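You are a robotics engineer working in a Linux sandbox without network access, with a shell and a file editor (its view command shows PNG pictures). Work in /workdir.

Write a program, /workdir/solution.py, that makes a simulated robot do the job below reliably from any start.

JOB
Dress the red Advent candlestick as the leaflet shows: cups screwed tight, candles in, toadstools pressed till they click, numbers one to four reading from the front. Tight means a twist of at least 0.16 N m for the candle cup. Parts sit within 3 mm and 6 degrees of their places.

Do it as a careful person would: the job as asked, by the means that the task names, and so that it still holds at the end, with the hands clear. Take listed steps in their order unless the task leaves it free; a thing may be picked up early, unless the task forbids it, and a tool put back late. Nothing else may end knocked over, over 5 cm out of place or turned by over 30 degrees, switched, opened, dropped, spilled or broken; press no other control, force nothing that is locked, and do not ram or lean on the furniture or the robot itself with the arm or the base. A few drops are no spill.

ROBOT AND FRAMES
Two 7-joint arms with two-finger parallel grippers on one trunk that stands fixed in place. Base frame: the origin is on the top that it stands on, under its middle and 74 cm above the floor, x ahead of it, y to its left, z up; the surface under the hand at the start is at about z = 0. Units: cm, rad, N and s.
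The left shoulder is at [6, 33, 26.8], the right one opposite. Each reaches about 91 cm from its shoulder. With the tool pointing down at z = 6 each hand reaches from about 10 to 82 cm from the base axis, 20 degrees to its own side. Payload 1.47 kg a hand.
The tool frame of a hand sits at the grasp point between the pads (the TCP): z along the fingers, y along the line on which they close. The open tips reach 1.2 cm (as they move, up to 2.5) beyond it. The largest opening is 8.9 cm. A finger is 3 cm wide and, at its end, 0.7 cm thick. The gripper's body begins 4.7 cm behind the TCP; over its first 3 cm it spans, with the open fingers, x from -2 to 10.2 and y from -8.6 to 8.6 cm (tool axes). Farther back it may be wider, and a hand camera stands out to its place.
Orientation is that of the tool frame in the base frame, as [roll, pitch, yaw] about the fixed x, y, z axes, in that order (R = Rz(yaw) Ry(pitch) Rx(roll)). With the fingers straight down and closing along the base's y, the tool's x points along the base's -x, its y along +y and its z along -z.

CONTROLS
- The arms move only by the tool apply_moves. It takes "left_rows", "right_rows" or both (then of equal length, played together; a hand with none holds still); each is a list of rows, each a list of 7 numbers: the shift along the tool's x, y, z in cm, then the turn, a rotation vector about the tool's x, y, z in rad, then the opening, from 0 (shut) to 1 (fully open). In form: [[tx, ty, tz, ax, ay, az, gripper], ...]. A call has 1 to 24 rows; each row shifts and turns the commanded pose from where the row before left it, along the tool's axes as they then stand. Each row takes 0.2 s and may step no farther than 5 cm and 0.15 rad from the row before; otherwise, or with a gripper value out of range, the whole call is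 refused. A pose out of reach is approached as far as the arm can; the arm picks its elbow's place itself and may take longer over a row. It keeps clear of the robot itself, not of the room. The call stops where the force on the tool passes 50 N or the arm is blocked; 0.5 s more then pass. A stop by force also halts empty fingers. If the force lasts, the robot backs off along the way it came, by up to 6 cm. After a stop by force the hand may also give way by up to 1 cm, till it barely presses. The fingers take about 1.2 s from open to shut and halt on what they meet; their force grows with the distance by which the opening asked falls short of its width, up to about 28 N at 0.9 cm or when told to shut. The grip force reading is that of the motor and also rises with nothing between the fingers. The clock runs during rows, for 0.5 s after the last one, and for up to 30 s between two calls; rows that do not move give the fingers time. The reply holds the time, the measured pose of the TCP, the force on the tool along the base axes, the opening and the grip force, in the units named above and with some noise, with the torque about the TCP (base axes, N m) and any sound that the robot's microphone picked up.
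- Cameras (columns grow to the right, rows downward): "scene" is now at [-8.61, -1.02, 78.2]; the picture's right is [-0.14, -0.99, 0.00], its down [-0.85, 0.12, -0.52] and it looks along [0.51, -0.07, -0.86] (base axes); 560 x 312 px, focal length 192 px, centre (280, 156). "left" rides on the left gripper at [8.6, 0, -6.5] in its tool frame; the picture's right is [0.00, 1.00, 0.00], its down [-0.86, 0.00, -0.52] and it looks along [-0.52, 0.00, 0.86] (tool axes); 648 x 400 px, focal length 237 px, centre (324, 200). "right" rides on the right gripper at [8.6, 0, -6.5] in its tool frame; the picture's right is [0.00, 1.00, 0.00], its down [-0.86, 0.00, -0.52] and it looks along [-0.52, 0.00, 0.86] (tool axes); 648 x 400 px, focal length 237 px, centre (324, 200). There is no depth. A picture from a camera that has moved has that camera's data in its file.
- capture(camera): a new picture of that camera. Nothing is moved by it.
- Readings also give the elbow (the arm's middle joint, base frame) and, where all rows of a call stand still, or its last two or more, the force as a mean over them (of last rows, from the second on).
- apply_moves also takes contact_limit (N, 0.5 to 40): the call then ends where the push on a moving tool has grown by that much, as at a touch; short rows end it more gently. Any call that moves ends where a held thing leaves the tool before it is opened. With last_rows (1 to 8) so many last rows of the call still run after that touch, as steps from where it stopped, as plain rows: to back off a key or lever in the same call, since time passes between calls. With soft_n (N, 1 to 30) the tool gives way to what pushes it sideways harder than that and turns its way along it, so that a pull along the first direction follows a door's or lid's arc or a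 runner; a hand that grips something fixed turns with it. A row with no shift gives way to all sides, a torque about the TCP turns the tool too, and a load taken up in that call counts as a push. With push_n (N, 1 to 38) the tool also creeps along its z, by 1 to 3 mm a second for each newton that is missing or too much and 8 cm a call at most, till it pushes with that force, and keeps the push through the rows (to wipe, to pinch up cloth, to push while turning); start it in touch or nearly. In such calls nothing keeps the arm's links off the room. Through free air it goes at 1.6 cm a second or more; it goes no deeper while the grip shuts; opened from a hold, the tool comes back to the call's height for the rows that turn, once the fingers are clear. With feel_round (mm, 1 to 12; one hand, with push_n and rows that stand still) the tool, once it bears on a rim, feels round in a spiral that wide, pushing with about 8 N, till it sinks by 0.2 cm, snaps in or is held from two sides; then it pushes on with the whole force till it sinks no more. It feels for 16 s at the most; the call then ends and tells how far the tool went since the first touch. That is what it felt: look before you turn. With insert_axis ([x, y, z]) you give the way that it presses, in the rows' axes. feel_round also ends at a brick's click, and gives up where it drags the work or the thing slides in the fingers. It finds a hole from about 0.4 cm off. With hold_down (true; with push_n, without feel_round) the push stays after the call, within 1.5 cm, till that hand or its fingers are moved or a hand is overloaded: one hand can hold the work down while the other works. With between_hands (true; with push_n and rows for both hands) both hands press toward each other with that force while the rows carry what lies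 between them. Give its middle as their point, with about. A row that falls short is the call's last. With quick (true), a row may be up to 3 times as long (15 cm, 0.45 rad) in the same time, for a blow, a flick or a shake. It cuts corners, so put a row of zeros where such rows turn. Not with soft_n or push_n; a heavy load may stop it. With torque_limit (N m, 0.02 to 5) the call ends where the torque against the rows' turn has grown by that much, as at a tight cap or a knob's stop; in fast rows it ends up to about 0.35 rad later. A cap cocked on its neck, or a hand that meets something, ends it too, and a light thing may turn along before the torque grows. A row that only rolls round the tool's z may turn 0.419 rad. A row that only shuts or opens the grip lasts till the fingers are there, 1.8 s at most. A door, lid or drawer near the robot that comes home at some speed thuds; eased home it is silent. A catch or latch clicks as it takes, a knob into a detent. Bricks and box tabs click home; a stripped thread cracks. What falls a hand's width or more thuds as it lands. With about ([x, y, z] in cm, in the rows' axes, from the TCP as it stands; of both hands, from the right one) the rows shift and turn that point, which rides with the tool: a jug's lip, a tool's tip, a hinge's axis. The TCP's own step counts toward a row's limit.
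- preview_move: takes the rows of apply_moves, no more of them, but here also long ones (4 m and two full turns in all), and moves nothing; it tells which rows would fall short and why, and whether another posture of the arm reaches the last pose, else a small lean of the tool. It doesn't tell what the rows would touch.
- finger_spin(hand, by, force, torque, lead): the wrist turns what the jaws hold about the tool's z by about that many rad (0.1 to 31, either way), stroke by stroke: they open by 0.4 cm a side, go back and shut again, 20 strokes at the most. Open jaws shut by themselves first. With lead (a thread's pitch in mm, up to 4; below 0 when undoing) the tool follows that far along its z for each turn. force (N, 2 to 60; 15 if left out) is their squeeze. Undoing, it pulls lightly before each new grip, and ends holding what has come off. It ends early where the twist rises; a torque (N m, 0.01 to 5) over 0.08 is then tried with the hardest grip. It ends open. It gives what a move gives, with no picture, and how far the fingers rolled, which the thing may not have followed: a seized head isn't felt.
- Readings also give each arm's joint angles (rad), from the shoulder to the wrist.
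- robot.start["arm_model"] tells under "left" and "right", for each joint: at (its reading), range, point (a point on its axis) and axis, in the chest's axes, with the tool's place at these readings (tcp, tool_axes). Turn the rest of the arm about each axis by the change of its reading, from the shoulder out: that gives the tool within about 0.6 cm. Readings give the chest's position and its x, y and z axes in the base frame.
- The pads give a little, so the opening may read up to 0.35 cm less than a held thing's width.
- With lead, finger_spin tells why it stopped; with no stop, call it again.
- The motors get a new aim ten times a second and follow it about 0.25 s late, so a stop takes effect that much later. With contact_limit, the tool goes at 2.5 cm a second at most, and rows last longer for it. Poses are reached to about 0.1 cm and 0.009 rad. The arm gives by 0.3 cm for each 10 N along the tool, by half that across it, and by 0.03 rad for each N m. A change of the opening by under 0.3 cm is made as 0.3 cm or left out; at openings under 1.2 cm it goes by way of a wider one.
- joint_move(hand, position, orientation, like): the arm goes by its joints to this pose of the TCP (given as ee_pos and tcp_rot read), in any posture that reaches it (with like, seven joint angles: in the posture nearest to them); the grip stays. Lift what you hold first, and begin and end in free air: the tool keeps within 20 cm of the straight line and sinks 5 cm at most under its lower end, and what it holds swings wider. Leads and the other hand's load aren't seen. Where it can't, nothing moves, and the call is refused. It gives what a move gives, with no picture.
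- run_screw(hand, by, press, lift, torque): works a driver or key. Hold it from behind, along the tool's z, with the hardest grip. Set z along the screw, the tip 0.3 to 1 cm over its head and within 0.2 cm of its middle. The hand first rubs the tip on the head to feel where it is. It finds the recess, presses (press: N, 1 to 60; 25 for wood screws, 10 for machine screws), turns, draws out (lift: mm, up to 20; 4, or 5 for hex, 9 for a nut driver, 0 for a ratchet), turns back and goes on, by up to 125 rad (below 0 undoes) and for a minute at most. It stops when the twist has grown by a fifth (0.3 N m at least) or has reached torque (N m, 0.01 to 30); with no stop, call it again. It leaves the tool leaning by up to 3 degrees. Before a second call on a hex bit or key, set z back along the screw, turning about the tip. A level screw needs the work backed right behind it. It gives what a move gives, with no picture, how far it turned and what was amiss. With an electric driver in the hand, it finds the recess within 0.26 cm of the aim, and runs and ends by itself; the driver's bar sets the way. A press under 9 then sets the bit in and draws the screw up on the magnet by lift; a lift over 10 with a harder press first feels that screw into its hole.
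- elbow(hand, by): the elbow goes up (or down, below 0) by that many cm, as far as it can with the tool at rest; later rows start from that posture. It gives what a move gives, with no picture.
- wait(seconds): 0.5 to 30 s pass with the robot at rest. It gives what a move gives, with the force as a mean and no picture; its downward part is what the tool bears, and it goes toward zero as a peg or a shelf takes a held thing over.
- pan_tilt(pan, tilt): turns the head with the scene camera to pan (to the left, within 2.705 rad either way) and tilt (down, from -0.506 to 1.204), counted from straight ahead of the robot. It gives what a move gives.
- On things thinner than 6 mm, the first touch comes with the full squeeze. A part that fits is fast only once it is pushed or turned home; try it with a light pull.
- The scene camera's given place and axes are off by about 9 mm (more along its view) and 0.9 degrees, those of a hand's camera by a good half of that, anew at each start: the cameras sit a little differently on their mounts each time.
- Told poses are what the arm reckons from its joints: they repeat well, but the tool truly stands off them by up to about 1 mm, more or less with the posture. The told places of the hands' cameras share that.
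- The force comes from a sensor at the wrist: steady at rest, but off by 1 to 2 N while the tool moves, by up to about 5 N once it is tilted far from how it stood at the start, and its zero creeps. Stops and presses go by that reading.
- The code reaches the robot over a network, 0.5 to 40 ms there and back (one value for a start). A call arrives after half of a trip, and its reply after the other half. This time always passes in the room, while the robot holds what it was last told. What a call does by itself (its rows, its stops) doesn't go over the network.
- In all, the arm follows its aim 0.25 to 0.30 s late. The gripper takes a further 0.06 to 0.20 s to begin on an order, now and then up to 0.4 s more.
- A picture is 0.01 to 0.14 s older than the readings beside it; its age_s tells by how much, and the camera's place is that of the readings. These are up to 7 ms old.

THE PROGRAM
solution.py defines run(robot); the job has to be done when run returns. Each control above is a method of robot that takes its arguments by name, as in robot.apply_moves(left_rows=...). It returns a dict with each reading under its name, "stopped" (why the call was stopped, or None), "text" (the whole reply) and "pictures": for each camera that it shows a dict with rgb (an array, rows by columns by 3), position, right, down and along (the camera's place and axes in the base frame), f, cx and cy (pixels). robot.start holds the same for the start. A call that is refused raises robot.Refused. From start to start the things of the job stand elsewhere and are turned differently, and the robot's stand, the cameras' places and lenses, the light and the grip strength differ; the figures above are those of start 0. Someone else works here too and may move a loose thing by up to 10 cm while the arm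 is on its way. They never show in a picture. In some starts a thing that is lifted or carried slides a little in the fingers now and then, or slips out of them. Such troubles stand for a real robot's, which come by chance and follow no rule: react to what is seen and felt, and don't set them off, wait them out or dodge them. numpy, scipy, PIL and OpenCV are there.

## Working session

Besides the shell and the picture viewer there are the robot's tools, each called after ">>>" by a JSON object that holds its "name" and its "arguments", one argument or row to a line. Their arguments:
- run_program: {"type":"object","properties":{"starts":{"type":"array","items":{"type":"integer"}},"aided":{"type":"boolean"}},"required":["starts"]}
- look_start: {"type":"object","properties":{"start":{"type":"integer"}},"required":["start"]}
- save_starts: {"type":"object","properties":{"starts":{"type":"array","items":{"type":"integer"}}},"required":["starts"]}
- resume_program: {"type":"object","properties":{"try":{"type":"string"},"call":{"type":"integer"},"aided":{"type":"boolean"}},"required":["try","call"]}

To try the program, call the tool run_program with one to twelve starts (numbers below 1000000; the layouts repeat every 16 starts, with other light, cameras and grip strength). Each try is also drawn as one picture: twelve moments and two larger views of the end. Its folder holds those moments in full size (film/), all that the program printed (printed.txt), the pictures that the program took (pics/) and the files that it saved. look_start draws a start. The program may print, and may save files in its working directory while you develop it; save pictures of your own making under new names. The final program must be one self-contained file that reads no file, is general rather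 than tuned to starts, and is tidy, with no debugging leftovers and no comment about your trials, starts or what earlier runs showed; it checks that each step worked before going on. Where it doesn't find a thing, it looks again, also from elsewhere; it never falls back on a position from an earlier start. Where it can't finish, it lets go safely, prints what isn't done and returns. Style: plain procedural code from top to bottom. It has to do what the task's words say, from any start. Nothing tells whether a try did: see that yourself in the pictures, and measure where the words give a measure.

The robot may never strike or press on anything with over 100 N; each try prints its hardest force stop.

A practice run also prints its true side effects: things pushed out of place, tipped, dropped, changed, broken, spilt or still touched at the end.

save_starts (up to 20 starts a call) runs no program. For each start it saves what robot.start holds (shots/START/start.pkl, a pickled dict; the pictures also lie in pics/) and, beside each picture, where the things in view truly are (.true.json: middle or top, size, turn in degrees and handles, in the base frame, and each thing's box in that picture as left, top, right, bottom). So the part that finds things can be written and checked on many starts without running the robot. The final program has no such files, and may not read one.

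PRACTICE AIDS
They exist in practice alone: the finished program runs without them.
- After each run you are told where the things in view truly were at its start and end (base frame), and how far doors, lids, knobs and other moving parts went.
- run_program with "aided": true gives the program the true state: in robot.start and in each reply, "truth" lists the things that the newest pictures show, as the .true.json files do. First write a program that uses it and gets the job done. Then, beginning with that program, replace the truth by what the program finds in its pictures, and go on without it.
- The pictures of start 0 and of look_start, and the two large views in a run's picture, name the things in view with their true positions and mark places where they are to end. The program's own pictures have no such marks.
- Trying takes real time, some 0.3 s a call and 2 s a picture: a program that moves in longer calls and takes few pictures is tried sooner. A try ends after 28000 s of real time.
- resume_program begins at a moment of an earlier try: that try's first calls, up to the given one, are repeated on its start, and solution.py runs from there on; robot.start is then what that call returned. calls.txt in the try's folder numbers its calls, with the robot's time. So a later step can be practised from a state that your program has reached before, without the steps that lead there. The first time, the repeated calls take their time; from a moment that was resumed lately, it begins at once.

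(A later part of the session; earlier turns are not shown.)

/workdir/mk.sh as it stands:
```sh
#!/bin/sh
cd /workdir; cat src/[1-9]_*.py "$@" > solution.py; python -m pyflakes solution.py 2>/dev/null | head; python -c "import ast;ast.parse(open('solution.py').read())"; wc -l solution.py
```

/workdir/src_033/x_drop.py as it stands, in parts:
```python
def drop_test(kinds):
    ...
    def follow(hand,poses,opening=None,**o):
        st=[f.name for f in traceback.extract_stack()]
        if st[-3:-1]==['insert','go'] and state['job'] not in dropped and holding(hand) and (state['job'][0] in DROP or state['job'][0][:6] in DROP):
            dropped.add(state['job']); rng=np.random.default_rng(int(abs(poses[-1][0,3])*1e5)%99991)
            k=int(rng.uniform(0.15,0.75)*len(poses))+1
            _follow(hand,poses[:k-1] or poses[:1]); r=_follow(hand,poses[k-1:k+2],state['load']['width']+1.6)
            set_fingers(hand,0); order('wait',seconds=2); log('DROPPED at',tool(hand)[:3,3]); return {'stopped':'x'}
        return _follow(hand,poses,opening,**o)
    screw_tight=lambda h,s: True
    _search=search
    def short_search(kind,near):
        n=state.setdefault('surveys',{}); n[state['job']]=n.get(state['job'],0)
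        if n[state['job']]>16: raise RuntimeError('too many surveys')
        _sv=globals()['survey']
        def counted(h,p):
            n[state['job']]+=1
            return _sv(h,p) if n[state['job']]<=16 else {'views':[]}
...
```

>>> {"name": "run_program", "arguments": {
  "starts": [108,109,110,111,112,113,116,117,118,120]
}}

```text
start 108: the program ran to its end; ended at 1248 s after 660 calls; force stops 0; side effects: none; picture: runs/033_start108/film.png
truly, at the start (base frame, cm): candle trough middle [23.3, 9.6, 3.1], turned -112.0 degrees; advent candle middle [38.9, 34.8, 6.9], turned -89.0 degrees; advent candle middle [38.7, 43.3, 6.9], turned -89.0 degrees; advent candle middle [46.4, 34.9, 6.9], turned -89.0 degrees; advent candle middle [46.2, 43.4, 6.9], turned -89.0 degrees; number two sign middle [24.5, -16.5, 4.2], turned -89.0 degrees; number three sign middle [24.7, -25.0, 4.2], turned -89.0 degrees; number four sign middle [32.0, -16.4, 4.2], turned -89.0 degrees; candle cup middle [30.9, 34.6, 2.8], turned -89.0 degrees; candle cup middle [30.7, 43.1, 2.8], turned -89.0 degrees; wooden toadstool middle [40.4, -13.2, 3.6], turned -89.0 degrees; wooden toadstool middle [40.6, -20.2, 3.6], turned -89.0 degrees; wooden toadstool middle [43.0, -28.1, 2.4], turned -111.0 degrees; black craft board middle [36.5, 9.2, 1.6], turned -89.0 degrees; candlestick leaflet middle [66.1, 15.9, 13.3], turned -91.0 degrees
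truly, at the end (base frame, cm): candle trough middle [23.5, 9.6, 3.1], turned -112.0 degrees; advent candle middle [30.1, 20.6, 11.7], turned -110.0 degrees; advent candle middle [23.8, 4.9, 11.7], turned -155.0 degrees; advent candle middle [26.9, 12.7, 11.7], turned -126.0 degrees; advent candle middle [20.6, -2.8, 11.7], turned -169.0 degrees; number one sign middle [25.5, 22.4, 6.0], turned -112.0 degrees; number two sign middle [22.3, 14.7, 6.0], turned -112.0 degrees; number three sign middle [19.2, 6.9, 6.0], turned -112.0 degrees; number four sign middle [16.0, -0.9, 6.0], turned -112.0 degrees; candle cup middle [30.1, 20.5, 6.0], turned -103.0 degrees; candle cup middle [23.8, 5.0, 6.0], turned -114.0 degrees; candle cup middle [26.9, 12.8, 6.0], turned -103.0 degrees; candle cup middle [20.6, -2.8, 6.0], turned 167.0 degrees; wooden toadstool middle [25.5, 17.9, 5.4], turned -67.0 degrees; wooden toadstool middle [22.4, 10.1, 5.5], turned -81.0 degrees; wooden toadstool middle [19.2, 2.3, 5.5], turned 173.0 degrees
The candlestick is dressed.

start 109: the program ran to its end; ended at 1287 s after 695 calls; force stops 0; side effects: none; picture: runs/033_start109/film.png
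truly, at the start (base frame, cm): candle trough middle [26.3, 12.4, 3.1], turned 60.0 degrees; advent candle middle [38.5, 35.1, 6.9], turned -88.0 degrees; advent candle middle [38.3, 43.6, 6.9], turned -88.0 degrees; advent candle middle [46.0, 35.4, 6.9], turned -88.0 degrees; advent candle middle [45.8, 43.9, 6.9], turned -88.0 degrees; number one sign middle [32.4, -24.6, 4.2], turned -88.0 degrees; number two sign middle [24.7, -16.3, 4.2], turned -88.0 degrees; number three sign middle [24.9, -24.8, 4.2], turned -88.0 degrees; number four sign middle [32.1, -16.1, 4.2], turned -88.0 degrees; candle cup middle [23.1, 34.6, 2.8], turned -88.0 degrees; candle cup middle [22.8, 43.1, 2.8], turned -88.0 degrees; candle cup middle [30.5, 34.9, 2.8], turned -88.0 degrees; candle cup middle [30.3, 43.4, 2.8], turned -88.0 degrees; wooden toadstool middle [40.5, -12.8, 3.6], turned -88.0 degrees; wooden toadstool middle [40.8, -19.8, 3.6], turned -88.0 degrees; wooden toadstool middle [42.5, -23.9, 2.4], turned 36.0 degrees
truly, at the end (base frame, cm): candle trough middle [26.0, 12.7, 3.1], turned 59.0 degrees; advent candle middle [17.6, 3.0, 11.5], turned -163.0 degrees; advent candle middle [26.1, 17.5, 11.7], turned -149.0 degrees; advent candle middle [21.8, 10.2, 11.6], turned -144.0 degrees; advent candle middle [30.4, 24.7, 11.7], turned -118.0 degrees; number one sign middle [22.1, 0.4, 6.0], turned 60.0 degrees; number two sign middle [26.4, 7.6, 6.1], turned 59.0 degrees; number three sign middle [30.6, 14.8, 6.1], turned 60.0 degrees; number four sign middle [34.9, 22.1, 6.2], turned 60.0 degrees; candle cup middle [17.8, 2.9, 5.9], turned -159.0 degrees; candle cup middle [26.3, 17.4, 6.0], turned -142.0 degrees; candle cup middle [22.0, 10.2, 5.9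], turned -112.0 degrees; candle cup middle [30.6, 24.6, 6.1], turned -144.0 degrees; wooden toadstool middle [22.7, 4.9, 5.4], turned -75.0 degrees; wooden toadstool middle [26.9, 12.1, 5.5], turned -118.0 degrees; wooden toadstool middle [31.2, 19.4, 5.6], turned -47.0 degrees
The candlestick is dressed.

start 110: the program ran to its end; ended at 1357 s after 710 calls; force stops 0; side effects: none; picture: runs/033_start110/film.png
truly, at the start (base frame, cm): candle trough middle [33.5, -2.9, 3.1], turned 71.0 degrees; advent candle middle [39.1, 23.5, 6.9], turned -90.0 degrees; advent candle middle [39.1, 32.0, 6.9], turned -90.0 degrees; advent candle middle [46.6, 23.5, 6.9], turned -90.0 degrees; advent candle middle [46.6, 32.0, 6.9], turned -90.0 degrees; number one sign middle [31.3, -36.0, 4.2], turned -90.0 degrees; number two sign middle [23.8, -27.6, 4.2], turned -90.0 degrees; number three sign middle [23.8, -36.1, 4.2], turned -90.0 degrees; number four sign middle [31.3, -27.6, 4.2], turned -90.0 degrees; candle cup middle [21.8, 23.0, 2.8], turned -69.0 degrees; candle cup middle [23.6, 31.9, 2.8], turned -90.0 degrees; candle cup middle [33.0, 22.9, 2.8], turned 13.0 degrees; candle cup middle [31.1, 32.0, 2.8], turned -90.0 degrees; wooden toadstool middle [39.7, -24.5, 3.6], turned -90.0 degrees; wooden toadstool middle [39.8, -31.5, 3.6], turned -90.0 degrees; wooden toadstool middle [37.2, -39.1, 2.4], turned -162.0 degrees
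truly, at the end (base frame, cm): candle trough middle [33.5, -2.8, 3.1], turned 71.0 degrees; advent candle middle [27.5, -14.0, 11.7], turned -139.0 degrees; advent candle middle [33.0, 1.8, 11.7], turned -139.0 degrees; advent candle middle [30.2, -6.1, 11.7], turned -142.0 degrees; advent candle middle [35.7, 9.8, 11.7], turned -124.0 degrees; number one sign middle [32.2, -15.6, 6.0], turned 71.0 degrees; number two sign middle [34.9, -7.7, 6.0], turned 71.0 degrees; number three sign middle [37.7, 0.2, 6.0], turned 71.0 degrees; number four sign middle [40.4, 8.2, 6.0], turned 71.0 degrees; candle cup middle [27.5, -14.0, 6.0], turned -96.0 degrees; candle cup middle [33.0, 1.9, 6.0], turned -131.0 degrees; candle cup middle [30.2, -6.1, 6.0], turned 100.0 degrees; candle cup middle [35.7, 9.8, 6.0], turned -162.0 degrees; wooden toadstool middle [31.9, -11.1, 5.4], turned -78.0 degrees; wooden toadstool middle [34.6, -3.2, 5.5], turned -19.0 degrees; wooden toadstool middle [37.3, 4.8, 5.5], turned 10.0 degrees
The candlestick is dressed.

start 111: the program ran to its end; ended at 1344 s after 678 calls; force stops 0; side effects: none; picture: runs/033_start111/film.png
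truly, at the start (base frame, cm): candle trough middle [15.3, 1.8, 2.6], turned 105.0 degrees; advent candle middle [39.2, 28.7, 6.9], turned -89.0 degrees; advent candle middle [39.0, 37.2, 6.9], turned -89.0 degrees; advent candle middle [46.7, 28.8, 6.9], turned -89.0 degrees; advent candle middle [46.5, 37.3, 6.9], turned -89.0 degrees; number one sign middle [32.5, -31.0, 4.2], turned -89.0 degrees; number two sign middle [24.8, -22.6, 4.2], turned -89.0 degrees; number three sign middle [25.0, -31.1, 4.2], turned -89.0 degrees; number four sign middle [32.3, -22.5, 4.2], turned -89.0 degrees; candle cup middle [23.7, 28.4, 2.8], turned -89.0 degrees; candle cup middle [24.8, 38.8, 2.8], turned -29.0 degrees; candle cup middle [31.2, 28.5, 2.8], turned -89.0 degrees; candle cup middle [31.0, 37.0, 2.8], turned -89.0 degrees; wooden toadstool middle [40.7, -19.3, 3.6], turned -89.0 degrees; wooden toadstool middle [40.9, -26.3, 3.6], turned -89.0 degrees; wooden toadstool middle [41.0, -33.3, 3.6], turned -89.0 degrees
truly, at the end (base frame, cm): candle trough middle [18.2, 2.7, 2.7], turned 104.0 degrees; advent candle middle [18.7, -10.0, 11.4], turned -163.0 degrees; advent candle middle [14.6, 6.3, 11.1], turned -165.0 degrees; advent candle middle [16.6, -1.9, 11.3], turned -165.0 degrees; advent candle middle [12.6, 14.4, 11.0], turned -165.0 degrees; number two sign middle [21.9, -0.7, 5.9], turned 104.0 degrees; number three sign middle [19.9, 7.5, 5.8], turned 104.0 degrees; number four sign middle [17.8, 15.6, 5.6], turned 104.0 degrees; candle cup middle [19.1, -10.0, 5.8], turned -142.0 degrees; candle cup middle [15.0, 6.3, 5.5], turned -113.0 degrees; candle cup middle [17.1, -1.9, 5.6], turned -127.0 degrees; candle cup middle [13.0, 14.4,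 5.3], turned 65.0 degrees; wooden toadstool middle [21.2, -5.2, 5.3], turned -31.0 degrees; wooden toadstool middle [19.2, 3.0, 5.2], turned 0.0 degrees; wooden toadstool middle [17.1, 11.1, 5.0], turned 59.0 degrees
The candlestick is dressed.

start 112: the program ran to its end; ended at 1450 s after 770 calls; force stops 0; side effects: none; picture: runs/033_start112/film.png
truly, at the start (base frame, cm): candle trough middle [33.5, -8.0, 3.1], turned 135.0 degrees; advent candle middle [40.0, 18.5, 6.9], turned -90.0 degrees; advent candle middle [40.0, 27.0, 6.9], turned -90.0 degrees; advent candle middle [47.5, 18.5, 6.9], turned -90.0 degrees; advent candle middle [47.5, 27.0, 6.9], turned -90.0 degrees; number one sign middle [32.0, -41.0, 4.2], turned -90.0 degrees; number two sign middle [24.5, -32.5, 4.2], turned -90.0 degrees; number three sign middle [24.5, -41.0, 4.2], turned -90.0 degrees; number four sign middle [32.0, -32.5, 4.2], turned -90.0 degrees; candle cup middle [22.6, 19.2, 2.8], turned -105.0 degrees; candle cup middle [24.5, 27.0, 2.8], turned -90.0 degrees; candle cup middle [31.7, 20.3, 2.8], turned -16.0 degrees; candle cup middle [32.0, 27.0, 2.8], turned -90.0 degrees; wooden toadstool middle [40.5, -29.5, 3.6], turned -90.0 degrees; wooden toadstool middle [40.5, -36.5, 3.6], turned -90.0 degrees; wooden toadstool middle [37.0, -45.9, 2.4], turned -142.0 degrees
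truly, at the end (base frame, cm): candle trough middle [33.4, -7.9, 3.1], turned 135.0 degrees; advent candle middle [40.9, -18.3, 11.7], turned -119.0 degrees; advent candle middle [29.0, -6.4, 11.7], turned -135.0 degrees; advent candle middle [35.0, -12.3, 11.7], turned -138.0 degrees; advent candle middle [23.1, -0.5, 11.7], turned -135.0 degrees; number three sign middle [32.6, -2.9, 6.0], turned 135.0 degrees; number four sign middle [26.6, 3.1, 6.0], turned 135.0 degrees; candle cup middle [35.0, -12.3, 6.0], turned -128.0 degrees; candle cup middle [29.0, -6.4, 6.0], turned -129.0 degrees; candle cup middle [40.9, -18.3, 6.0], turned -24.0 degrees; candle cup middle [23.1, -0.4, 6.0], turned -173.0 degrees; wooden toadstool middle [34.3, -7.1, 5.5], turned -91.0 degrees; wooden toadstool middle [28.3, -1.2, 5.5], turned 120.0 degrees
The candlestick is dressed.

start 113: the program ran to its end; ended at 1374 s after 732 calls; force stops 0; side effects: none; picture: runs/033_start113/film.png
truly, at the start (base frame, cm): candle trough middle [33.6, 8.9, 3.1], turned 123.0 degrees; advent candle middle [39.6, 29.9, 6.9], turned -90.0 degrees; advent candle middle [39.5, 38.4, 6.9], turned -90.0 degrees; advent candle middle [47.1, 29.9, 6.9], turned -90.0 degrees; advent candle middle [47.0, 38.4, 6.9], turned -90.0 degrees; number one sign middle [32.0, -29.7, 4.2], turned -90.0 degrees; number two sign middle [24.4, -21.2, 4.2], turned -90.0 degrees; number three sign middle [24.5, -29.7, 4.2], turned -90.0 degrees; number four sign middle [31.9, -21.2, 4.2], turned -90.0 degrees; candle cup middle [24.1, 29.8, 2.8], turned -90.0 degrees; candle cup middle [24.6, 36.5, 2.8], turned -117.0 degrees; candle cup middle [31.6, 29.8, 2.8], turned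 -90.0 degrees; candle cup middle [31.5, 38.3, 2.8], turned -90.0 degrees; wooden toadstool middle [40.4, -18.1, 3.6], turned -90.0 degrees; wooden toadstool middle [41.1, -23.3, 2.4], turned 148.0 degrees; wooden toadstool middle [40.5, -32.1, 3.6], turned -90.0 degrees
truly, at the end (base frame, cm): candle trough middle [33.5, 9.0, 3.1], turned 124.0 degrees; advent candle middle [38.8, -2.6, 11.7], turned -131.0 degrees; advent candle middle [29.5, 11.4, 11.7], turned -145.0 degrees; advent candle middle [34.2, 4.4, 11.7], turned -131.0 degrees; advent candle middle [24.9, 18.4, 11.7], turned -146.0 degrees; number one sign middle [43.0, 0.2, 6.0], turned 124.0 degrees; number two sign middle [38.3, 7.2, 6.0], turned 124.0 degrees; number three sign middle [33.7, 14.1, 6.0], turned 123.0 degrees; number four sign middle [29.1, 21.2, 6.0], turned 123.0 degrees; candle cup middle [34.2, 4.4, 6.0], turned -125.0 degrees; candle cup middle [29.5, 11.4, 6.0], turned -168.0 degrees; candle cup middle [38.8, -2.6, 6.0], turned -94.0 degrees; candle cup middle [24.9, 18.4, 6.0], turned -155.0 degrees; wooden toadstool middle [39.2, 2.7, 5.5], turned -26.0 degrees; wooden toadstool middle [29.9, 16.7, 5.5], turned 79.0 degrees; wooden toadstool middle [34.5, 9.7, 5.5], turned 34.0 degrees
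The candlestick is dressed.

start 116: the program ran to its end; ended at 1346 s after 708 calls; force stops 0; side effects: none; picture: runs/033_start116/film.png
truly, at the start (base frame, cm): candle trough middle [28.9, -0.3, 2.9], turned -176.0 degrees; advent candle middle [38.7, 27.2, 6.9], turned -90.0 degrees; advent candle middle [38.7, 35.7, 6.9], turned -90.0 degrees; advent candle middle [46.2, 27.2, 6.9], turned -90.0 degrees; advent candle middle [46.2, 35.7, 6.9], turned -90.0 degrees; number one sign middle [30.6, -32.3, 4.2], turned -90.0 degrees; number two sign middle [23.2, -23.7, 4.2], turned -90.0 degrees; number three sign middle [23.1, -32.2, 4.2], turned -90.0 degrees; number four sign middle [30.7, -23.8, 4.2], turned -90.0 degrees; candle cup middle [24.7, 28.9, 2.8], turned 6.0 degrees; candle cup middle [23.2, 35.8, 2.8], turned -90.0 degrees; candle cup middle [30.7, 27.2, 2.8], turned -90.0 degrees; candle cup middle [30.7, 35.7, 2.8], turned -90.0 degrees; wooden toadstool middle [36.3, -20.2, 2.4], turned -99.0 degrees; wooden toadstool middle [39.1, -27.8, 3.6], turned -90.0 degrees; wooden toadstool middle [39.1, -34.8, 3.6], turned -90.0 degrees
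truly, at the end (base frame, cm): candle trough middle [28.8, -0.2, 2.9], turned -177.0 degrees; advent candle middle [41.5, -1.4, 11.7], turned -117.0 degrees; advent candle middle [24.7, -2.4, 11.5], turned -146.0 degrees; advent candle middle [33.1, -2.0, 11.6], turned -131.0 degrees; advent candle middle [16.3, -3.0, 11.5], turned -161.0 degrees; number two sign middle [32.8, 3.0, 5.9], turned -177.0 degrees; number three sign middle [24.4, 2.5, 5.8], turned -177.0 degrees; number four sign middle [16.0, 2.0, 5.7], turned -177.0 degrees; candle cup middle [33.1, -1.9, 5.9], turned -29.0 degrees; candle cup middle [24.7, -2.4, 5.9], turned -153.0 degrees; candle cup middle [41.5, -1.4, 6.0], turned -95.0 degrees; candle cup middle [16.4, -3.0, 5.8], turned 177.0 degrees; wooden toadstool middle [20.4, 0.5, 5.3], turned 166.0 degrees; wooden toadstool middle [37.1, 1.5, 5.5], turned -101.0 degrees; wooden toadstool middle [28.7, 1.0, 5.4], turned -44.0 degrees
The candlestick is dressed.

start 117: the program ran to its end; ended at 1314 s after 649 calls; force stops 0; side effects: none; picture: runs/033_start117/film.png
truly, at the start (base frame, cm): candle trough middle [18.8, 5.3, 3.1], turned 77.0 degrees; advent candle middle [39.8, 28.9, 6.9], turned -93.0 degrees; advent candle middle [40.2, 37.4, 6.9], turned -93.0 degrees; advent candle middle [47.3, 28.5, 6.9], turned -93.0 degrees; advent candle middle [47.7, 37.0, 6.9], turned -93.0 degrees; number one sign middle [29.0, -30.2, 4.2], turned -93.0 degrees; number two sign middle [21.9, -21.3, 4.2], turned -93.0 degrees; number three sign middle [21.5, -29.8, 4.2], turned -93.0 degrees; number four sign middle [29.4, -21.7, 4.2], turned -93.0 degrees; candle cup middle [24.3, 29.6, 2.8], turned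 -93.0 degrees; candle cup middle [24.7, 38.1, 2.8], turned -93.0 degrees; candle cup middle [31.5, 27.4, 2.8], turned 117.0 degrees; candle cup middle [33.4, 36.8, 2.8], turned 105.0 degrees; wooden toadstool middle [38.0, -19.1, 3.6], turned -93.0 degrees; wooden toadstool middle [37.7, -26.1, 3.6], turned -93.0 degrees; wooden toadstool middle [37.4, -33.1, 3.6], turned -93.0 degrees
truly, at the end (base frame, cm): candle trough middle [21.5, 4.7, 3.1], turned 77.0 degrees; advent candle middle [15.9, -7.1, 11.4], turned -167.0 degrees; advent candle middle [19.9, 9.3, 11.6], turned -151.0 degrees; advent candle middle [17.9, 1.1, 11.5], turned -162.0 degrees; advent candle middle [21.9, 17.4, 11.8], turned -136.0 degrees; number one sign middle [21.2, -8.2, 6.0], turned 77.0 degrees; number two sign middle [23.2, 0.0, 6.1], turned 77.0 degrees; number three sign middle [25.1, 8.1, 6.3], turned 77.0 degrees; number four sign middle [27.1, 16.3, 6.4], turned 77.0 degrees; candle cup middle [16.4, -7.0, 5.7], turned -143.0 degrees; candle cup middle [20.3, 9.3, 6.0], turned -158.0 degrees; candle cup middle [18.3, 1.1, 5.9], turned 81.0 degrees; candle cup middle [22.3, 17.5, 6.1], turned 17.0 degrees; wooden toadstool middle [20.5, -3.7, 5.5], turned -76.0 degrees; wooden toadstool middle [22.5, 4.5, 5.6], turned -59.0 degrees; wooden toadstool middle [24.4, 12.6, 5.7], turned -16.0 degrees
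The candlestick is dressed.

start 118: the program ran to its end; ended at 1317 s after 703 calls; force stops 0; side effects: none; picture: runs/033_start118/film.png
truly, at the start (base frame, cm): candle trough middle [31.0, 5.7, 3.1], turned -73.0 degrees; advent candle middle [39.6, 29.0, 6.9], turned -91.0 degrees; advent candle middle [39.7, 37.5, 6.9], turned -91.0 degrees; advent candle middle [47.1, 28.9, 6.9], turned -91.0 degrees; advent candle middle [47.2, 37.4, 6.9], turned -91.0 degrees; number one sign middle [30.9, -30.4, 4.2], turned -91.0 degrees; number two sign middle [23.5, -21.8, 4.2], turned -91.0 degrees; number three sign middle [23.4, -30.3, 4.2], turned -91.0 degrees; number four sign middle [31.0, -21.9, 4.2], turned -91.0 degrees; candle cup middle [24.1, 29.2, 2.8], turned -91.0 degrees; candle cup middle [24.7, 36.9, 2.8], turned 124.0 degrees; candle cup middle [31.6, 29.1, 2.8], turned -91.0 degrees; candle cup middle [31.7, 37.6, 2.8], turned -91.0 degrees; wooden toadstool middle [39.6, -19.0, 3.6], turned -91.0 degrees; wooden toadstool middle [39.7, -23.6, 2.4], turned -4.0 degrees; wooden toadstool middle [39.4, -33.0, 3.6], turned -91.0 degrees
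truly, at the end (base frame, cm): candle trough middle [31.0, 5.7, 3.1], turned -73.0 degrees; advent candle middle [29.3, 18.4, 11.7], turned -119.0 degrees; advent candle middle [34.2, 2.3, 11.7], turned -149.0 degrees; advent candle middle [31.7, 10.3, 11.7], turned -134.0 degrees; advent candle middle [36.6, -5.8, 11.7], turned -149.0 degrees; number one sign middle [24.5, 16.9, 6.0], turned -73.0 degrees; number two sign middle [27.0, 8.8, 6.0], turned -73.0 degrees; number three sign middle [29.4, 0.8, 6.0], turned -73.0 degrees; number four sign middle [31.9, -7.2, 6.0], turned -73.0 degrees; candle cup middle [29.3, 18.3, 6.0], turned -96.0 degrees; candle cup middle [34.2, 2.3, 6.0], turned 72.0 degrees; candle cup middle [31.7, 10.3, 6.0], turned -82.0 degrees; candle cup middle [36.6, -5.8, 6.0], turned -173.0 degrees; wooden toadstool middle [27.4, 13.4, 5.4], turned -88.0 degrees; wooden toadstool middle [32.3, -2.7, 5.4], turned 121.0 degrees; wooden toadstool middle [29.9, 5.4, 5.4], turned 16.0 degrees
The candlestick is dressed.

start 120: the program ran to its end; ended at 1359 s after 766 calls; force stops 0; side effects: none; picture: runs/033_start120/film.png
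truly, at the start (base frame, cm): candle trough middle [25.2, -1.8, 3.1], turned -102.0 degrees; advent candle middle [39.3, 24.2, 6.9], turned -91.0 degrees; advent candle middle [39.4, 32.7, 6.9], turned -91.0 degrees; advent candle middle [46.8, 24.1, 6.9], turned -91.0 degrees; advent candle middle [46.9, 32.6, 6.9], turned -91.0 degrees; number one sign middle [30.6, -35.2, 4.2], turned -91.0 degrees; number two sign middle [23.2, -26.6, 4.2], turned -91.0 degrees; number three sign middle [23.1, -35.1, 4.2], turned -91.0 degrees; number four sign middle [30.7, -26.7, 4.2], turned -91.0 degrees; candle cup middle [23.8, 24.4, 2.8], turned -91.0 degrees; candle cup middle [23.9, 32.9, 2.8], turned -91.0 degrees; candle cup middle [31.3, 24.3, 2.8], turned -91.0 degrees; candle cup middle [32.6, 33.0, 2.8], turned 80.0 degrees; wooden toadstool middle [39.2, -23.8, 3.6], turned -91.0 degrees; wooden toadstool middle [40.7, -29.2, 2.4], turned -26.0 degrees; wooden toadstool middle [40.3, -35.8, 2.1], turned 96.0 degrees
truly, at the end (base frame, cm): candle trough middle [25.2, -1.7, 3.1], turned -102.0 degrees; advent candle middle [29.9, 10.2, 11.7], turned -119.0 degrees; advent candle middle [26.3, -6.2, 11.7], turned -148.0 degrees; advent candle middle [28.1, 2.0, 11.7], turned -132.0 degrees; advent candle middle [24.5, -14.5, 11.7], turned -163.0 degrees; number one sign middle [24.9, 11.3, 6.0], turned -102.0 degrees; number two sign middle [23.1, 3.1, 6.0], turned -102.0 degrees; number three sign middle [21.4, -5.2, 6.0], turned -102.0 degrees; number four sign middle [19.6, -13.4, 6.0], turned -102.0 degrees; candle cup middle [29.8, 10.2, 6.0], turned -96.0 degrees; candle cup middle [26.3, -6.2, 6.0], turned -110.0 degrees; candle cup middle [28.0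, 2.0, 6.0], turned -95.0 degrees; candle cup middle [24.5, -14.4, 6.0], turned -16.0 degrees; wooden toadstool middle [25.8, 6.8, 5.5], turned -73.0 degrees; wooden toadstool middle [24.0, -1.4, 5.5], turned -178.0 degrees; wooden toadstool middle [22.2, -9.7, 5.4], turned 17.0 degrees
The candlestick is dressed.
```

```bash
cd /workdir; for s in 108 109 110 111 112 113 116 117 118 120; do echo "== $s: $(grep -c 'leant on\|blocked' runs/033_start$s/log.txt) leant; $(grep -c 'thud' runs/033_start$s/log.txt) thud;  $(grep -c 'left the' runs/033_start$s/log.txt) left; rose $(grep -c 'rose to the torque' runs/033_start$s/log.txt)"; grep 'leant on\|blocked' runs/033_start$s/log.txt | cut -c1-260| head -3; done; ./dl.sh 033_start108 033_start109 033_start110 033_start111 033_start112 033_start113 033_start116 033_start117 033_start118 033_start120 | grep -v "^[a-z ]*: [lr][0-9]*([-0-9.]*) t? sits+ *$"
```

```text
== 108: 0 leant; 0 thud;  0 left; rose 8
== 109: 0 leant; 0 thud;  0 left; rose 8
== 110: 0 leant; 0 thud;  2 left; rose 8
== 111: 0 leant; 0 thud;  1 left; rose 8
== 112: 0 leant; 1 thud;  1 left; rose 8
== 113: 0 leant; 0 thud;  0 left; rose 8
== 116: 0 leant; 0 thud;  0 left; rose 8
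== 117: 0 leant; 0 thud;  0 left; rose 9
== 118: 0 leant; 0 thud;  0 left; rose 8
== 120: 0 leant; 0 thud;  0 left; rose 8
== 033_start108
cup: l14(1.2) t? feel_+ sits+ 
toadstool: r15(1.01) t? feel_+ sits+ 
toadstool: r16(0.99) t? feel_+ sits+ 
toadstool: r10(-1.85) t? put_d found0.62 r1(0.8) t? feel_+ sits+ 
number two: r0(0.91) t? feel_+ sits+ 
== 033_start109
toadstool: r15(1.01) t? feel_+ sits+ 
toadstool: r18(0.86) t? feel_+ sits+ 
toadstool: r4(-6.02) t? put_d found0.66 l0(0.61) t? feel_+ sits+ 
number three: r1(0.9) t? feel_+ sits+ 
number four: r1(0.91) t? feel_+ sits+ 
== 033_start110
cup: l14(1.13) t? inser-#206 put_d found0.61 l15(1.12) t? inser-#239 put_d found0.61 l15(1.12) t? sits+ 
toadstool: r16(0.99) t? feel_+ sits+ 
toadstool: r12(0.98) t? feel_+ sits+ 
toadstool: r10(-1.84) t? put_d found0.67 l0(-0.27) t? feel_+ sits+ 
number three: r1(0.87) t? feel_+ sits+ 
number four: r1(0.88) t? feel_+ sits+ 
== 033_start111
cup: l15(1.14) t? pick-#223 found l21(0.98) t? sits+ 
toadstool: r15(0.99) t? feel_+ sits+ 
toadstool: r13(0.98) t? feel_+ sits+ 
toadstool: r10(0.98) t? feel_+ sits+ 
number one: r1(0.83) t? feel_+ sits+ 
number two: r1(0.83) t? feel_+ sits+ 
number three: r1(0.85) t? feel_+ sits+ 
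candle: l12(1.19) t? feel_+ sits+
== 033_start112
cup: l9(1.19) t? pick-#124 found0.60 l10(1.19) t? sits+ 
toadstool: r10(0.98) t? feel_+ sits+ 
toadstool: r10(0.99) t? feel_+ sits+ 
toadstool: r1(-1.5) t? feel_+ sits+ 
number one: r0(0.78) t? inser-#397 put_d found0.60 r8(-2.44) t? put_d found0.58 l1(1.15) t? put_d found l0(-1.35) t? sits+ 
== 033_start113
cup: l11(1.19) t? feel_+ sits+ 
toadstool: r16(0.99) t? feel_+ sits+ 
toadstool: r12(0.98) t? feel_+ sits+ 
toadstool: r9(-1.88) t? put_d found0.63 r1(0.92) t? feel_+ sits+ 
number one: r1(0.76) t? feel_+ sits+ 
number four: r1(0.8) t? feel_+ sits+ 
candle: l13(1.19) t? feel_+ sits+
== 033_start116
toadstool: r13(0.97) t? feel_+ sits+ 
toadstool: r10(0.98) t? feel_+ sits+ 
toadstool: r10(-1.85) t? pick-#312 found0.56 r3(-2.06) t? put_d found0.54 r1(0.89) t? feel_+ sits+ 
number two: r0(0.82) t? feel_+ sits+ 
number three: r0(0.81) t? feel_+ sits+ 
== 033_start117
toadstool: r16(1.0) t? feel_+ sits+ 
toadstool: r15(0.98) t? feel_+ sits+ 
toadstool: r12(0.98) t? feel_+ sits+ 
number three: l1(0.7) t? feel_+ sits+ 
== 033_start118
toadstool: r17(0.89) t? pick-#244 found0.58 r19(0.83) t? feel_+ sits+ 
toadstool: r12(0.98) t? feel_+ sits+ 
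toadstool: r10(-1.92) t? pick-#355 found0.64 r10(-1.91) t? put_d found0.66 l0(0.7) t? feel_+ sits+ 
== 033_start120
cup: l12(1.2) t? pick-#175 found0.53 l10(1.15) t? sits+ 
toadstool: r16(0.98) t? feel_+ sits+ 
toadstool: r10(-1.9) t? put_d found0.61 r1(0.77) t? feel_+ sits+ 
toadstool: r10(-2.15) t? put_d found0.64 l2(0.48) t? feel_+ sits+ 
number two: r0(0.89) t? feel_+ sits+ 
```

```bash
cd /workdir && grep -n -B8 -A8 'left the' runs/033_start110/log.txt | cut -c1-330 | head -60; echo; grep -n -B5 -A4 'left the' runs/033_start111/log.txt | cut -c1-330; echo; grep -n 'finger\|screw' runs/033_start117/log.txt | cut -c1-330
```

```text
54-[554 #190]        finger l {'by': 31, 'force': 20, 'torque': 0.06, 'lead': 1.0} [32.98  1.82  8.41] F [-0.3  0.2 -0.3] [107.3  -0.9   0.5] op 4.56 q7 -0.087 fingers rolled: 4.922 / strokes: 5 / stopped: the twist at the wrist rose to the torque asked for
55-[567 #191]        finger l {'by': 0.7, 'force': 20, 'torque': 0.24, 'lead': 1.0} [32.98  1.76  8.42] F [-0.3  0.4 -0.2] [94.9 -1.   0.2] op 4.56 q7 -0.248 fingers rolled: 0.017 / strokes: 2 / stopped: the twist at the wrist rose to the torque asked for
56-[570 #193]    screw_tight -> True
57-[570 #193] fit_part ===== cup (12.6, 2.0)
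58-[574 #195]    approach -> left (14, True, 1.13, 3.05) [31.14 31.95  0.96]
59-[575 #197]      fitted pick shot 27 cup m=0.78 [31.12 31.94  0.98] tilt=0.3  moved [-0.02 -0.    0.02] 
60-[575 #197]      fitted pick shot 27 cup m=0.74 [31.14 31.95  0.98] tilt=0.5  moved [-0.    0.    0.02] 
61-[586 #204]    pick -> True left op 3.07 angles [-150.   -0.   -0.] [-0.03 -0.    4.41]
62:[588 #206]        apply_ l {} [31.96 28.3  12.86] F [-0.2  0.6  0.1] [-160.8    0.1   -0.2] op 0.0 q7 1.033 stopped in row 5 (left hand): the held thing left the tool
63-[588 #206]    insert -> False
64-[591 #208]    put_down -> None
65-[608 #224]    find_parts -> missing [] ree0.40 two0.42 one0.63 our0.52 dle0.79 dle0.77 dle0.76 ool0.73 dle0.72 ool0.68 oolL0.61 cup0.67
66-[615 #227]    approach -> left (15, True, 1.12, 3.05) [31.3  31.84  0.94]
67-[616 #229]      fitted pick shot 32 cup m=0.82 [31.32 31.88  0.98] tilt=0.4  moved [0.01 0.04 0.04] 
68-[616 #229]      fitted pick shot 32 cup m=0.70 [31.3  31.85  0.93] tilt=0.4  moved [-0.    0.01 -0.01] 
69-[628 #237]    pick -> True left op 3.01 angles [-135.   -0.   -0.] [0.05 0.   4.4 ]
70:[630 #239]        apply_ l {} [31.85 29.12 14.35] F [-0.1  0.4 -0.3] [-144.5   -0.1    0. ] op 0.0 q7 1.278 stopped in row 5 (left hand): the held thing left the tool
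71-[630 #239]    insert -> False
72-[633 #241]    put_down -> None
73-[649 #257]    find_parts -> missing [] ree0.40 two0.42 one0.63 our0.52 dle0.79 dle0.77 dle0.76 ool0.73 dle0.72 ool0.68 oolL0.61 cup0.70
74-[656 #260]    approach -> left (15, True, 1.12, 3.05) [31.26 31.94  0.94]
75-[657 #262]      fitted pick shot 37 cup m=0.81 [31.27 31.93  0.98] tilt=0.3  moved [ 0.01 -0.01  0.03] 
76-[657 #262]      fitted pick shot 37 cup m=0.72 [31.27 31.94  0.96] tilt=0.4  moved [ 0.01 -0.    0.02] 
77-[669 #269]    pick -> True left op 3.01 angles [-135.    0.   -0.] [0.05 0.   4.36]
78-[674 #273]    track_trough -> True shot 38 [35.7   9.77  4.11] [71.    0.02 -0.05]

57-[570 #204]    screw_tight -> True
58-[570 #204] fit_part ===== cup (12.6, 2.0)
59-[576 #207]    approach -> left (15, True, 1.14, 3.05) [31.03 37.07  0.94]
60-[578 #209]      fitted pick shot 28 cup m=0.75 [31.03 37.03  0.96] tilt=0.1  moved [ 0.   -0.04  0.02] 
61-[578 #209]      fitted pick shot 28 cup m=0.73 [31.05 37.06  0.98] tilt=0.2  moved [ 0.01 -0.02  0.04] 
62:[591 #218]        apply_ l {} [31.07 37.09  8.11] F [ 0.   0.2 -0.1] [-135.1   -0.     0.1] op 0.0 q7 0.813 stopped in row 6 (left hand): the held thing left the tool
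63-[598 #223]    pick -> False left op 4.28 angles [153.  -0.   0.] None
64-[614 #239]    find_parts -> missing [] ree0.36 two0.38 our0.38 one0.45 dle0.77 dle0.74 dle0.68 ool0.67 dle0.65 ool0.65 ool0.60 cup0.66
65-[616 #241]    approach -> left (21, True, 0.98, 3.05) [30.97 37.01  0.94]
66-[617 #243]      fitted pick shot 33 cup m=0.81 [30.96 37.01  0.98] tilt=0.1  moved [-0.01 -0.01  0.04] 

22:[186 #126]        finger l {'by': 31, 'force': 20, 'torque': 0.06, 'lead': 1.0} [16.96 -7.09  8.8 ] F [0.3 0.  0.7] [97.8 -0.2 -0. ] op 4.57 q7 -0.161 fingers rolled: 1.204 / strokes: 3 / stopped: the twist at the wrist rose to the torque asked for
23:[192 #127]        finger l {'by': 0.7, 'force': 20, 'torque': 0.24, 'lead': 1.0} [16.96 -7.09  8.79] F [ 0.5 -0.4  0.7] [57.8 -0.1  0. ] op 4.57 q7 -0.838 fingers rolled: 0.698 / strokes: 1
24:[196 #129]    screw_tight -> False
26:[281 #137]        finger l {'by': 31, 'force': 20, 'torque': 0.06, 'lead': 1.0} [16.94 -7.12  8.58] F [0.2 0.1 0.7] [117.4  -1.    0.2] op 4.64 q7 0.246 fingers rolled: 16.284 / strokes: 8 / stopped: the twist at the wrist rose to the torque asked for
27:[294 #138]        finger l {'by': 0.7, 'force': 20, 'torque': 0.24, 'lead': 1.0} [16.98 -7.14  8.58] F [ 0.  -0.3  0.7] [112.4  -0.9   0. ] op 4.57 q7 0.166 fingers rolled: 0.017 / strokes: 2 / stopped: the twist at the wrist rose to the torque asked for
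28:[297 #140]    screw_tight -> True
42:[411 #181]        finger l {'by': 31, 'force': 20, 'torque': 0.06, 'lead': 1.0} [18.42  1.05  8.46] F [ 0.3 -0.2  0.9] [-48.5   2.7   3. ] op 4.64 q7 -2.712 fingers rolled: 13.439 / strokes: 8
43:[451 #182]        finger l {'by': 31, 'force': 20, 'torque': 0.06, 'lead': 1.0} [18.37  1.08  8.4 ] F [ 0.3 -0.1  1.1] [79.2  0.8 -3.8] op 4.57 q7 -0.557 fingers rolled: 4.939 / strokes: 4 / stopped: the twist at the wrist rose to the torque asked for
44:[464 #183]        finger l {'by': 0.7, 'force': 20, 'torque': 0.24, 'lead': 1.0} [18.37  1.07  8.38] F [ 0.7 -0.5  1. ] [67.5  1.6 -3.5] op 4.57 q7 -0.749 fingers rolled: 0.14 / strokes: 2 / stopped: the twist at the wrist rose to the torque asked for
45:[467 #185]    screw_tight -> True
59:[581 #215]        finger l {'by': 31, 'force': 20, 'torque': 0.06, 'lead': 1.0} [20.28  9.3   8.47] F [ 0.7 -0.2  0.8] [-88.9   0.4   4.1] op 4.57 q7 -3.063 fingers rolled: 17.296 / strokes: 8
60:[606 #216]        finger l {'by': 31, 'force': 20, 'torque': 0.06, 'lead': 1.0} [20.26  9.27  8.42] F [ 0.6 -0.3  0.8] [20.7  3.7 -1.6] op 4.57 q7 -1.421 fingers rolled: 1.1 / strokes: 3 / stopped: the twist at the wrist rose to the torque asked for
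61:[619 #217]        finger l {'by': 0.7, 'force': 20, 'torque': 0.24, 'lead': 1.0} [20.3   9.28  8.4 ] F [ 0.9 -0.4  0.8] [ 8.1  4.  -0.7] op 4.57 q7 -1.625 fingers rolled: 0.017 / strokes: 2 / stopped: the twist at the wrist rose to the torque asked for
62:[622 #219]    screw_tight -> True
76:[739 #256]        finger l {'by': 31, 'force': 20, 'torque': 0.06, 'lead': 1.0} [22.18 17.45  8.66] F [0.7 0.3 0.8] [59.1  1.7 -4.1] op 4.72 q7 -1.171 fingers rolled: 14.975 / strokes: 7
77:[768 #257]        finger l {'by': 31, 'force': 20, 'torque': 0.06, 'lead': 1.0} [22.16 17.43  8.65] F [0.4 0.4 1.1] [101.   -1.3  -4.2] op 4.72 q7 -0.559 fingers rolled: 3.299 / strokes: 4 / stopped: the twist at the wrist rose to the torque asked for
78:[781 #258]        finger l {'by': 0.7, 'force': 20, 'torque': 0.24, 'lead': 1.0} [22.14 17.41  8.64] F [1.  0.7 1.2] [89.2 -0.3 -4.1] op 4.68 q7 -0.733 fingers rolled: 0.14 / strokes: 2 / stopped: the twist at the wrist rose to the torque asked for
79:[785 #260]    screw_tight -> True
```

```bash
cd /workdir && cat fin2.py; python fin2.py 033_start111:18.2,2.7,104 033_start112:33.4,-7.9,135 033_start116:28.8,-0.2,-177
```

```text
import sys,glob,json,numpy as np,cv2
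# args: run:x,y,yaw ...
ims=[]
for a in sys.argv[1:]:
    r,t=a.split(':'); x,y,yaw=map(float,t.split(',')); c,s=np.cos(np.radians(yaw)),np.sin(np.radians(yaw))
    fs=sorted(glob.glob(f'/workdir/runs/{r}/pics/*.json'),key=lambda f:int(f.split('/')[-1].split('_')[0]))[-4:]
    f=max(fs,key=lambda f:np.dot(json.load(open(f))['along'],[-s,c,0])); j=json.load(open(f))
    P=np.array([[x+c*u-s*v,y+s*u+c*v,w] for u in(-17,17) for v in(-5,5) for w in(1,17.5)])-j['position']
    L=P@np.array([j['right'],j['down'],j['along']]).T; p=j['f']*L[:,:2]/np.maximum(L[:,2:],1)+[j['cx'],j['cy']]
    x0,y0=np.maximum(p.min(0),0).astype(int); x1,y1=np.minimum(p.max(0),[648,400]).astype(int)
    im=cv2.imread(f[:-4]+'png')[y0:y1,x0:x1][::-1,::-1]; im=(255*(im/255)**0.7).astype(np.uint8)
    k=min(500/im.shape[1],330/im.shape[0]); im=cv2.resize(np.ascontiguousarray(im),None,fx=k,fy=k,interpolation=cv2.INTER_CUBIC)
    o=np.zeros((332,502,3),np.uint8); o[:im.shape[0],:im.shape[1]]=im; cv2.putText(o,r,(3,14),0,0.5,(0,255,255),1); ims.append(o)
while len(ims)%3: ims.append(ims[0]*0)
cv2.imwrite('/workdir/v/a.png',np.vstack([np.hstack(ims[i:i+3]) for i in range(0,len(ims),3)]))
```

View /workdir/v/a.png

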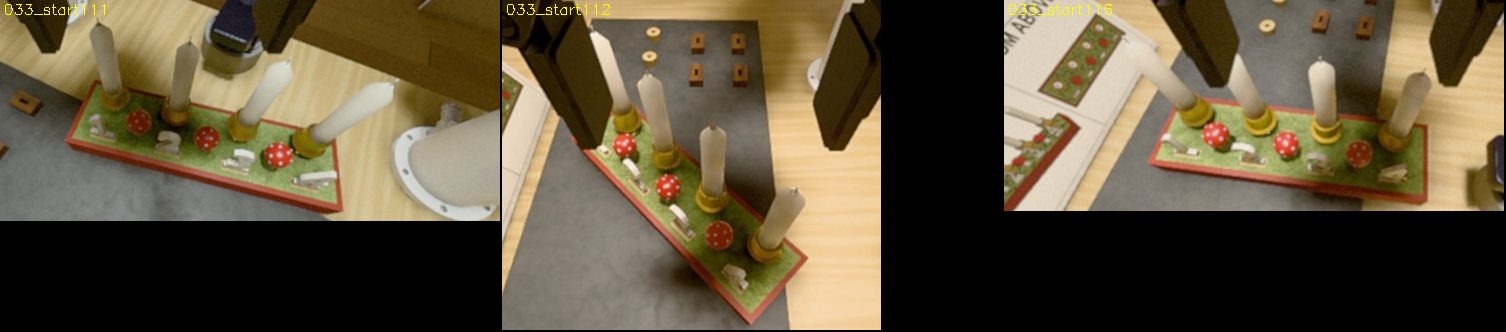

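```bash
cd /workdir && printf 'DROP=("candle",)\ndrop_test(("cup","candle"))\n' > src/x_c.py && sed -i 's/    screw_tight=lambda h,s: True/    if "candle" not in kinds: screw_tight=lambda h,s: True/' src/x_drop.py && ./mk.sh src/dev.py src/x_drop.py src/x_c.py; grep -h -B3 'left the' runs/0[12][0-4]_*/log.txt runs/01[5-9]_*/log.txt 2>/dev/null | grep 'left the\|fitted pick' | cut -c1-150 | awk '/fitted pick/{k=$7" "$8} /left the/{print k, $0}' | cut -c1-110 | tail -40
```

```text
1544 solution.py
cup m=0.76 [394 #229]        apply_ l {} [31.74  8.6  13.13] F [-0.3 -0.3 -0.1] op 0.0 q7 0.637 stopped in row
toadstool m=0.38 [1247 #671]        apply_ r {} [11.04  3.12  8.32] F [-0.6 -1.1 -0.3] op 0.0 q7 0.101 stopped
```

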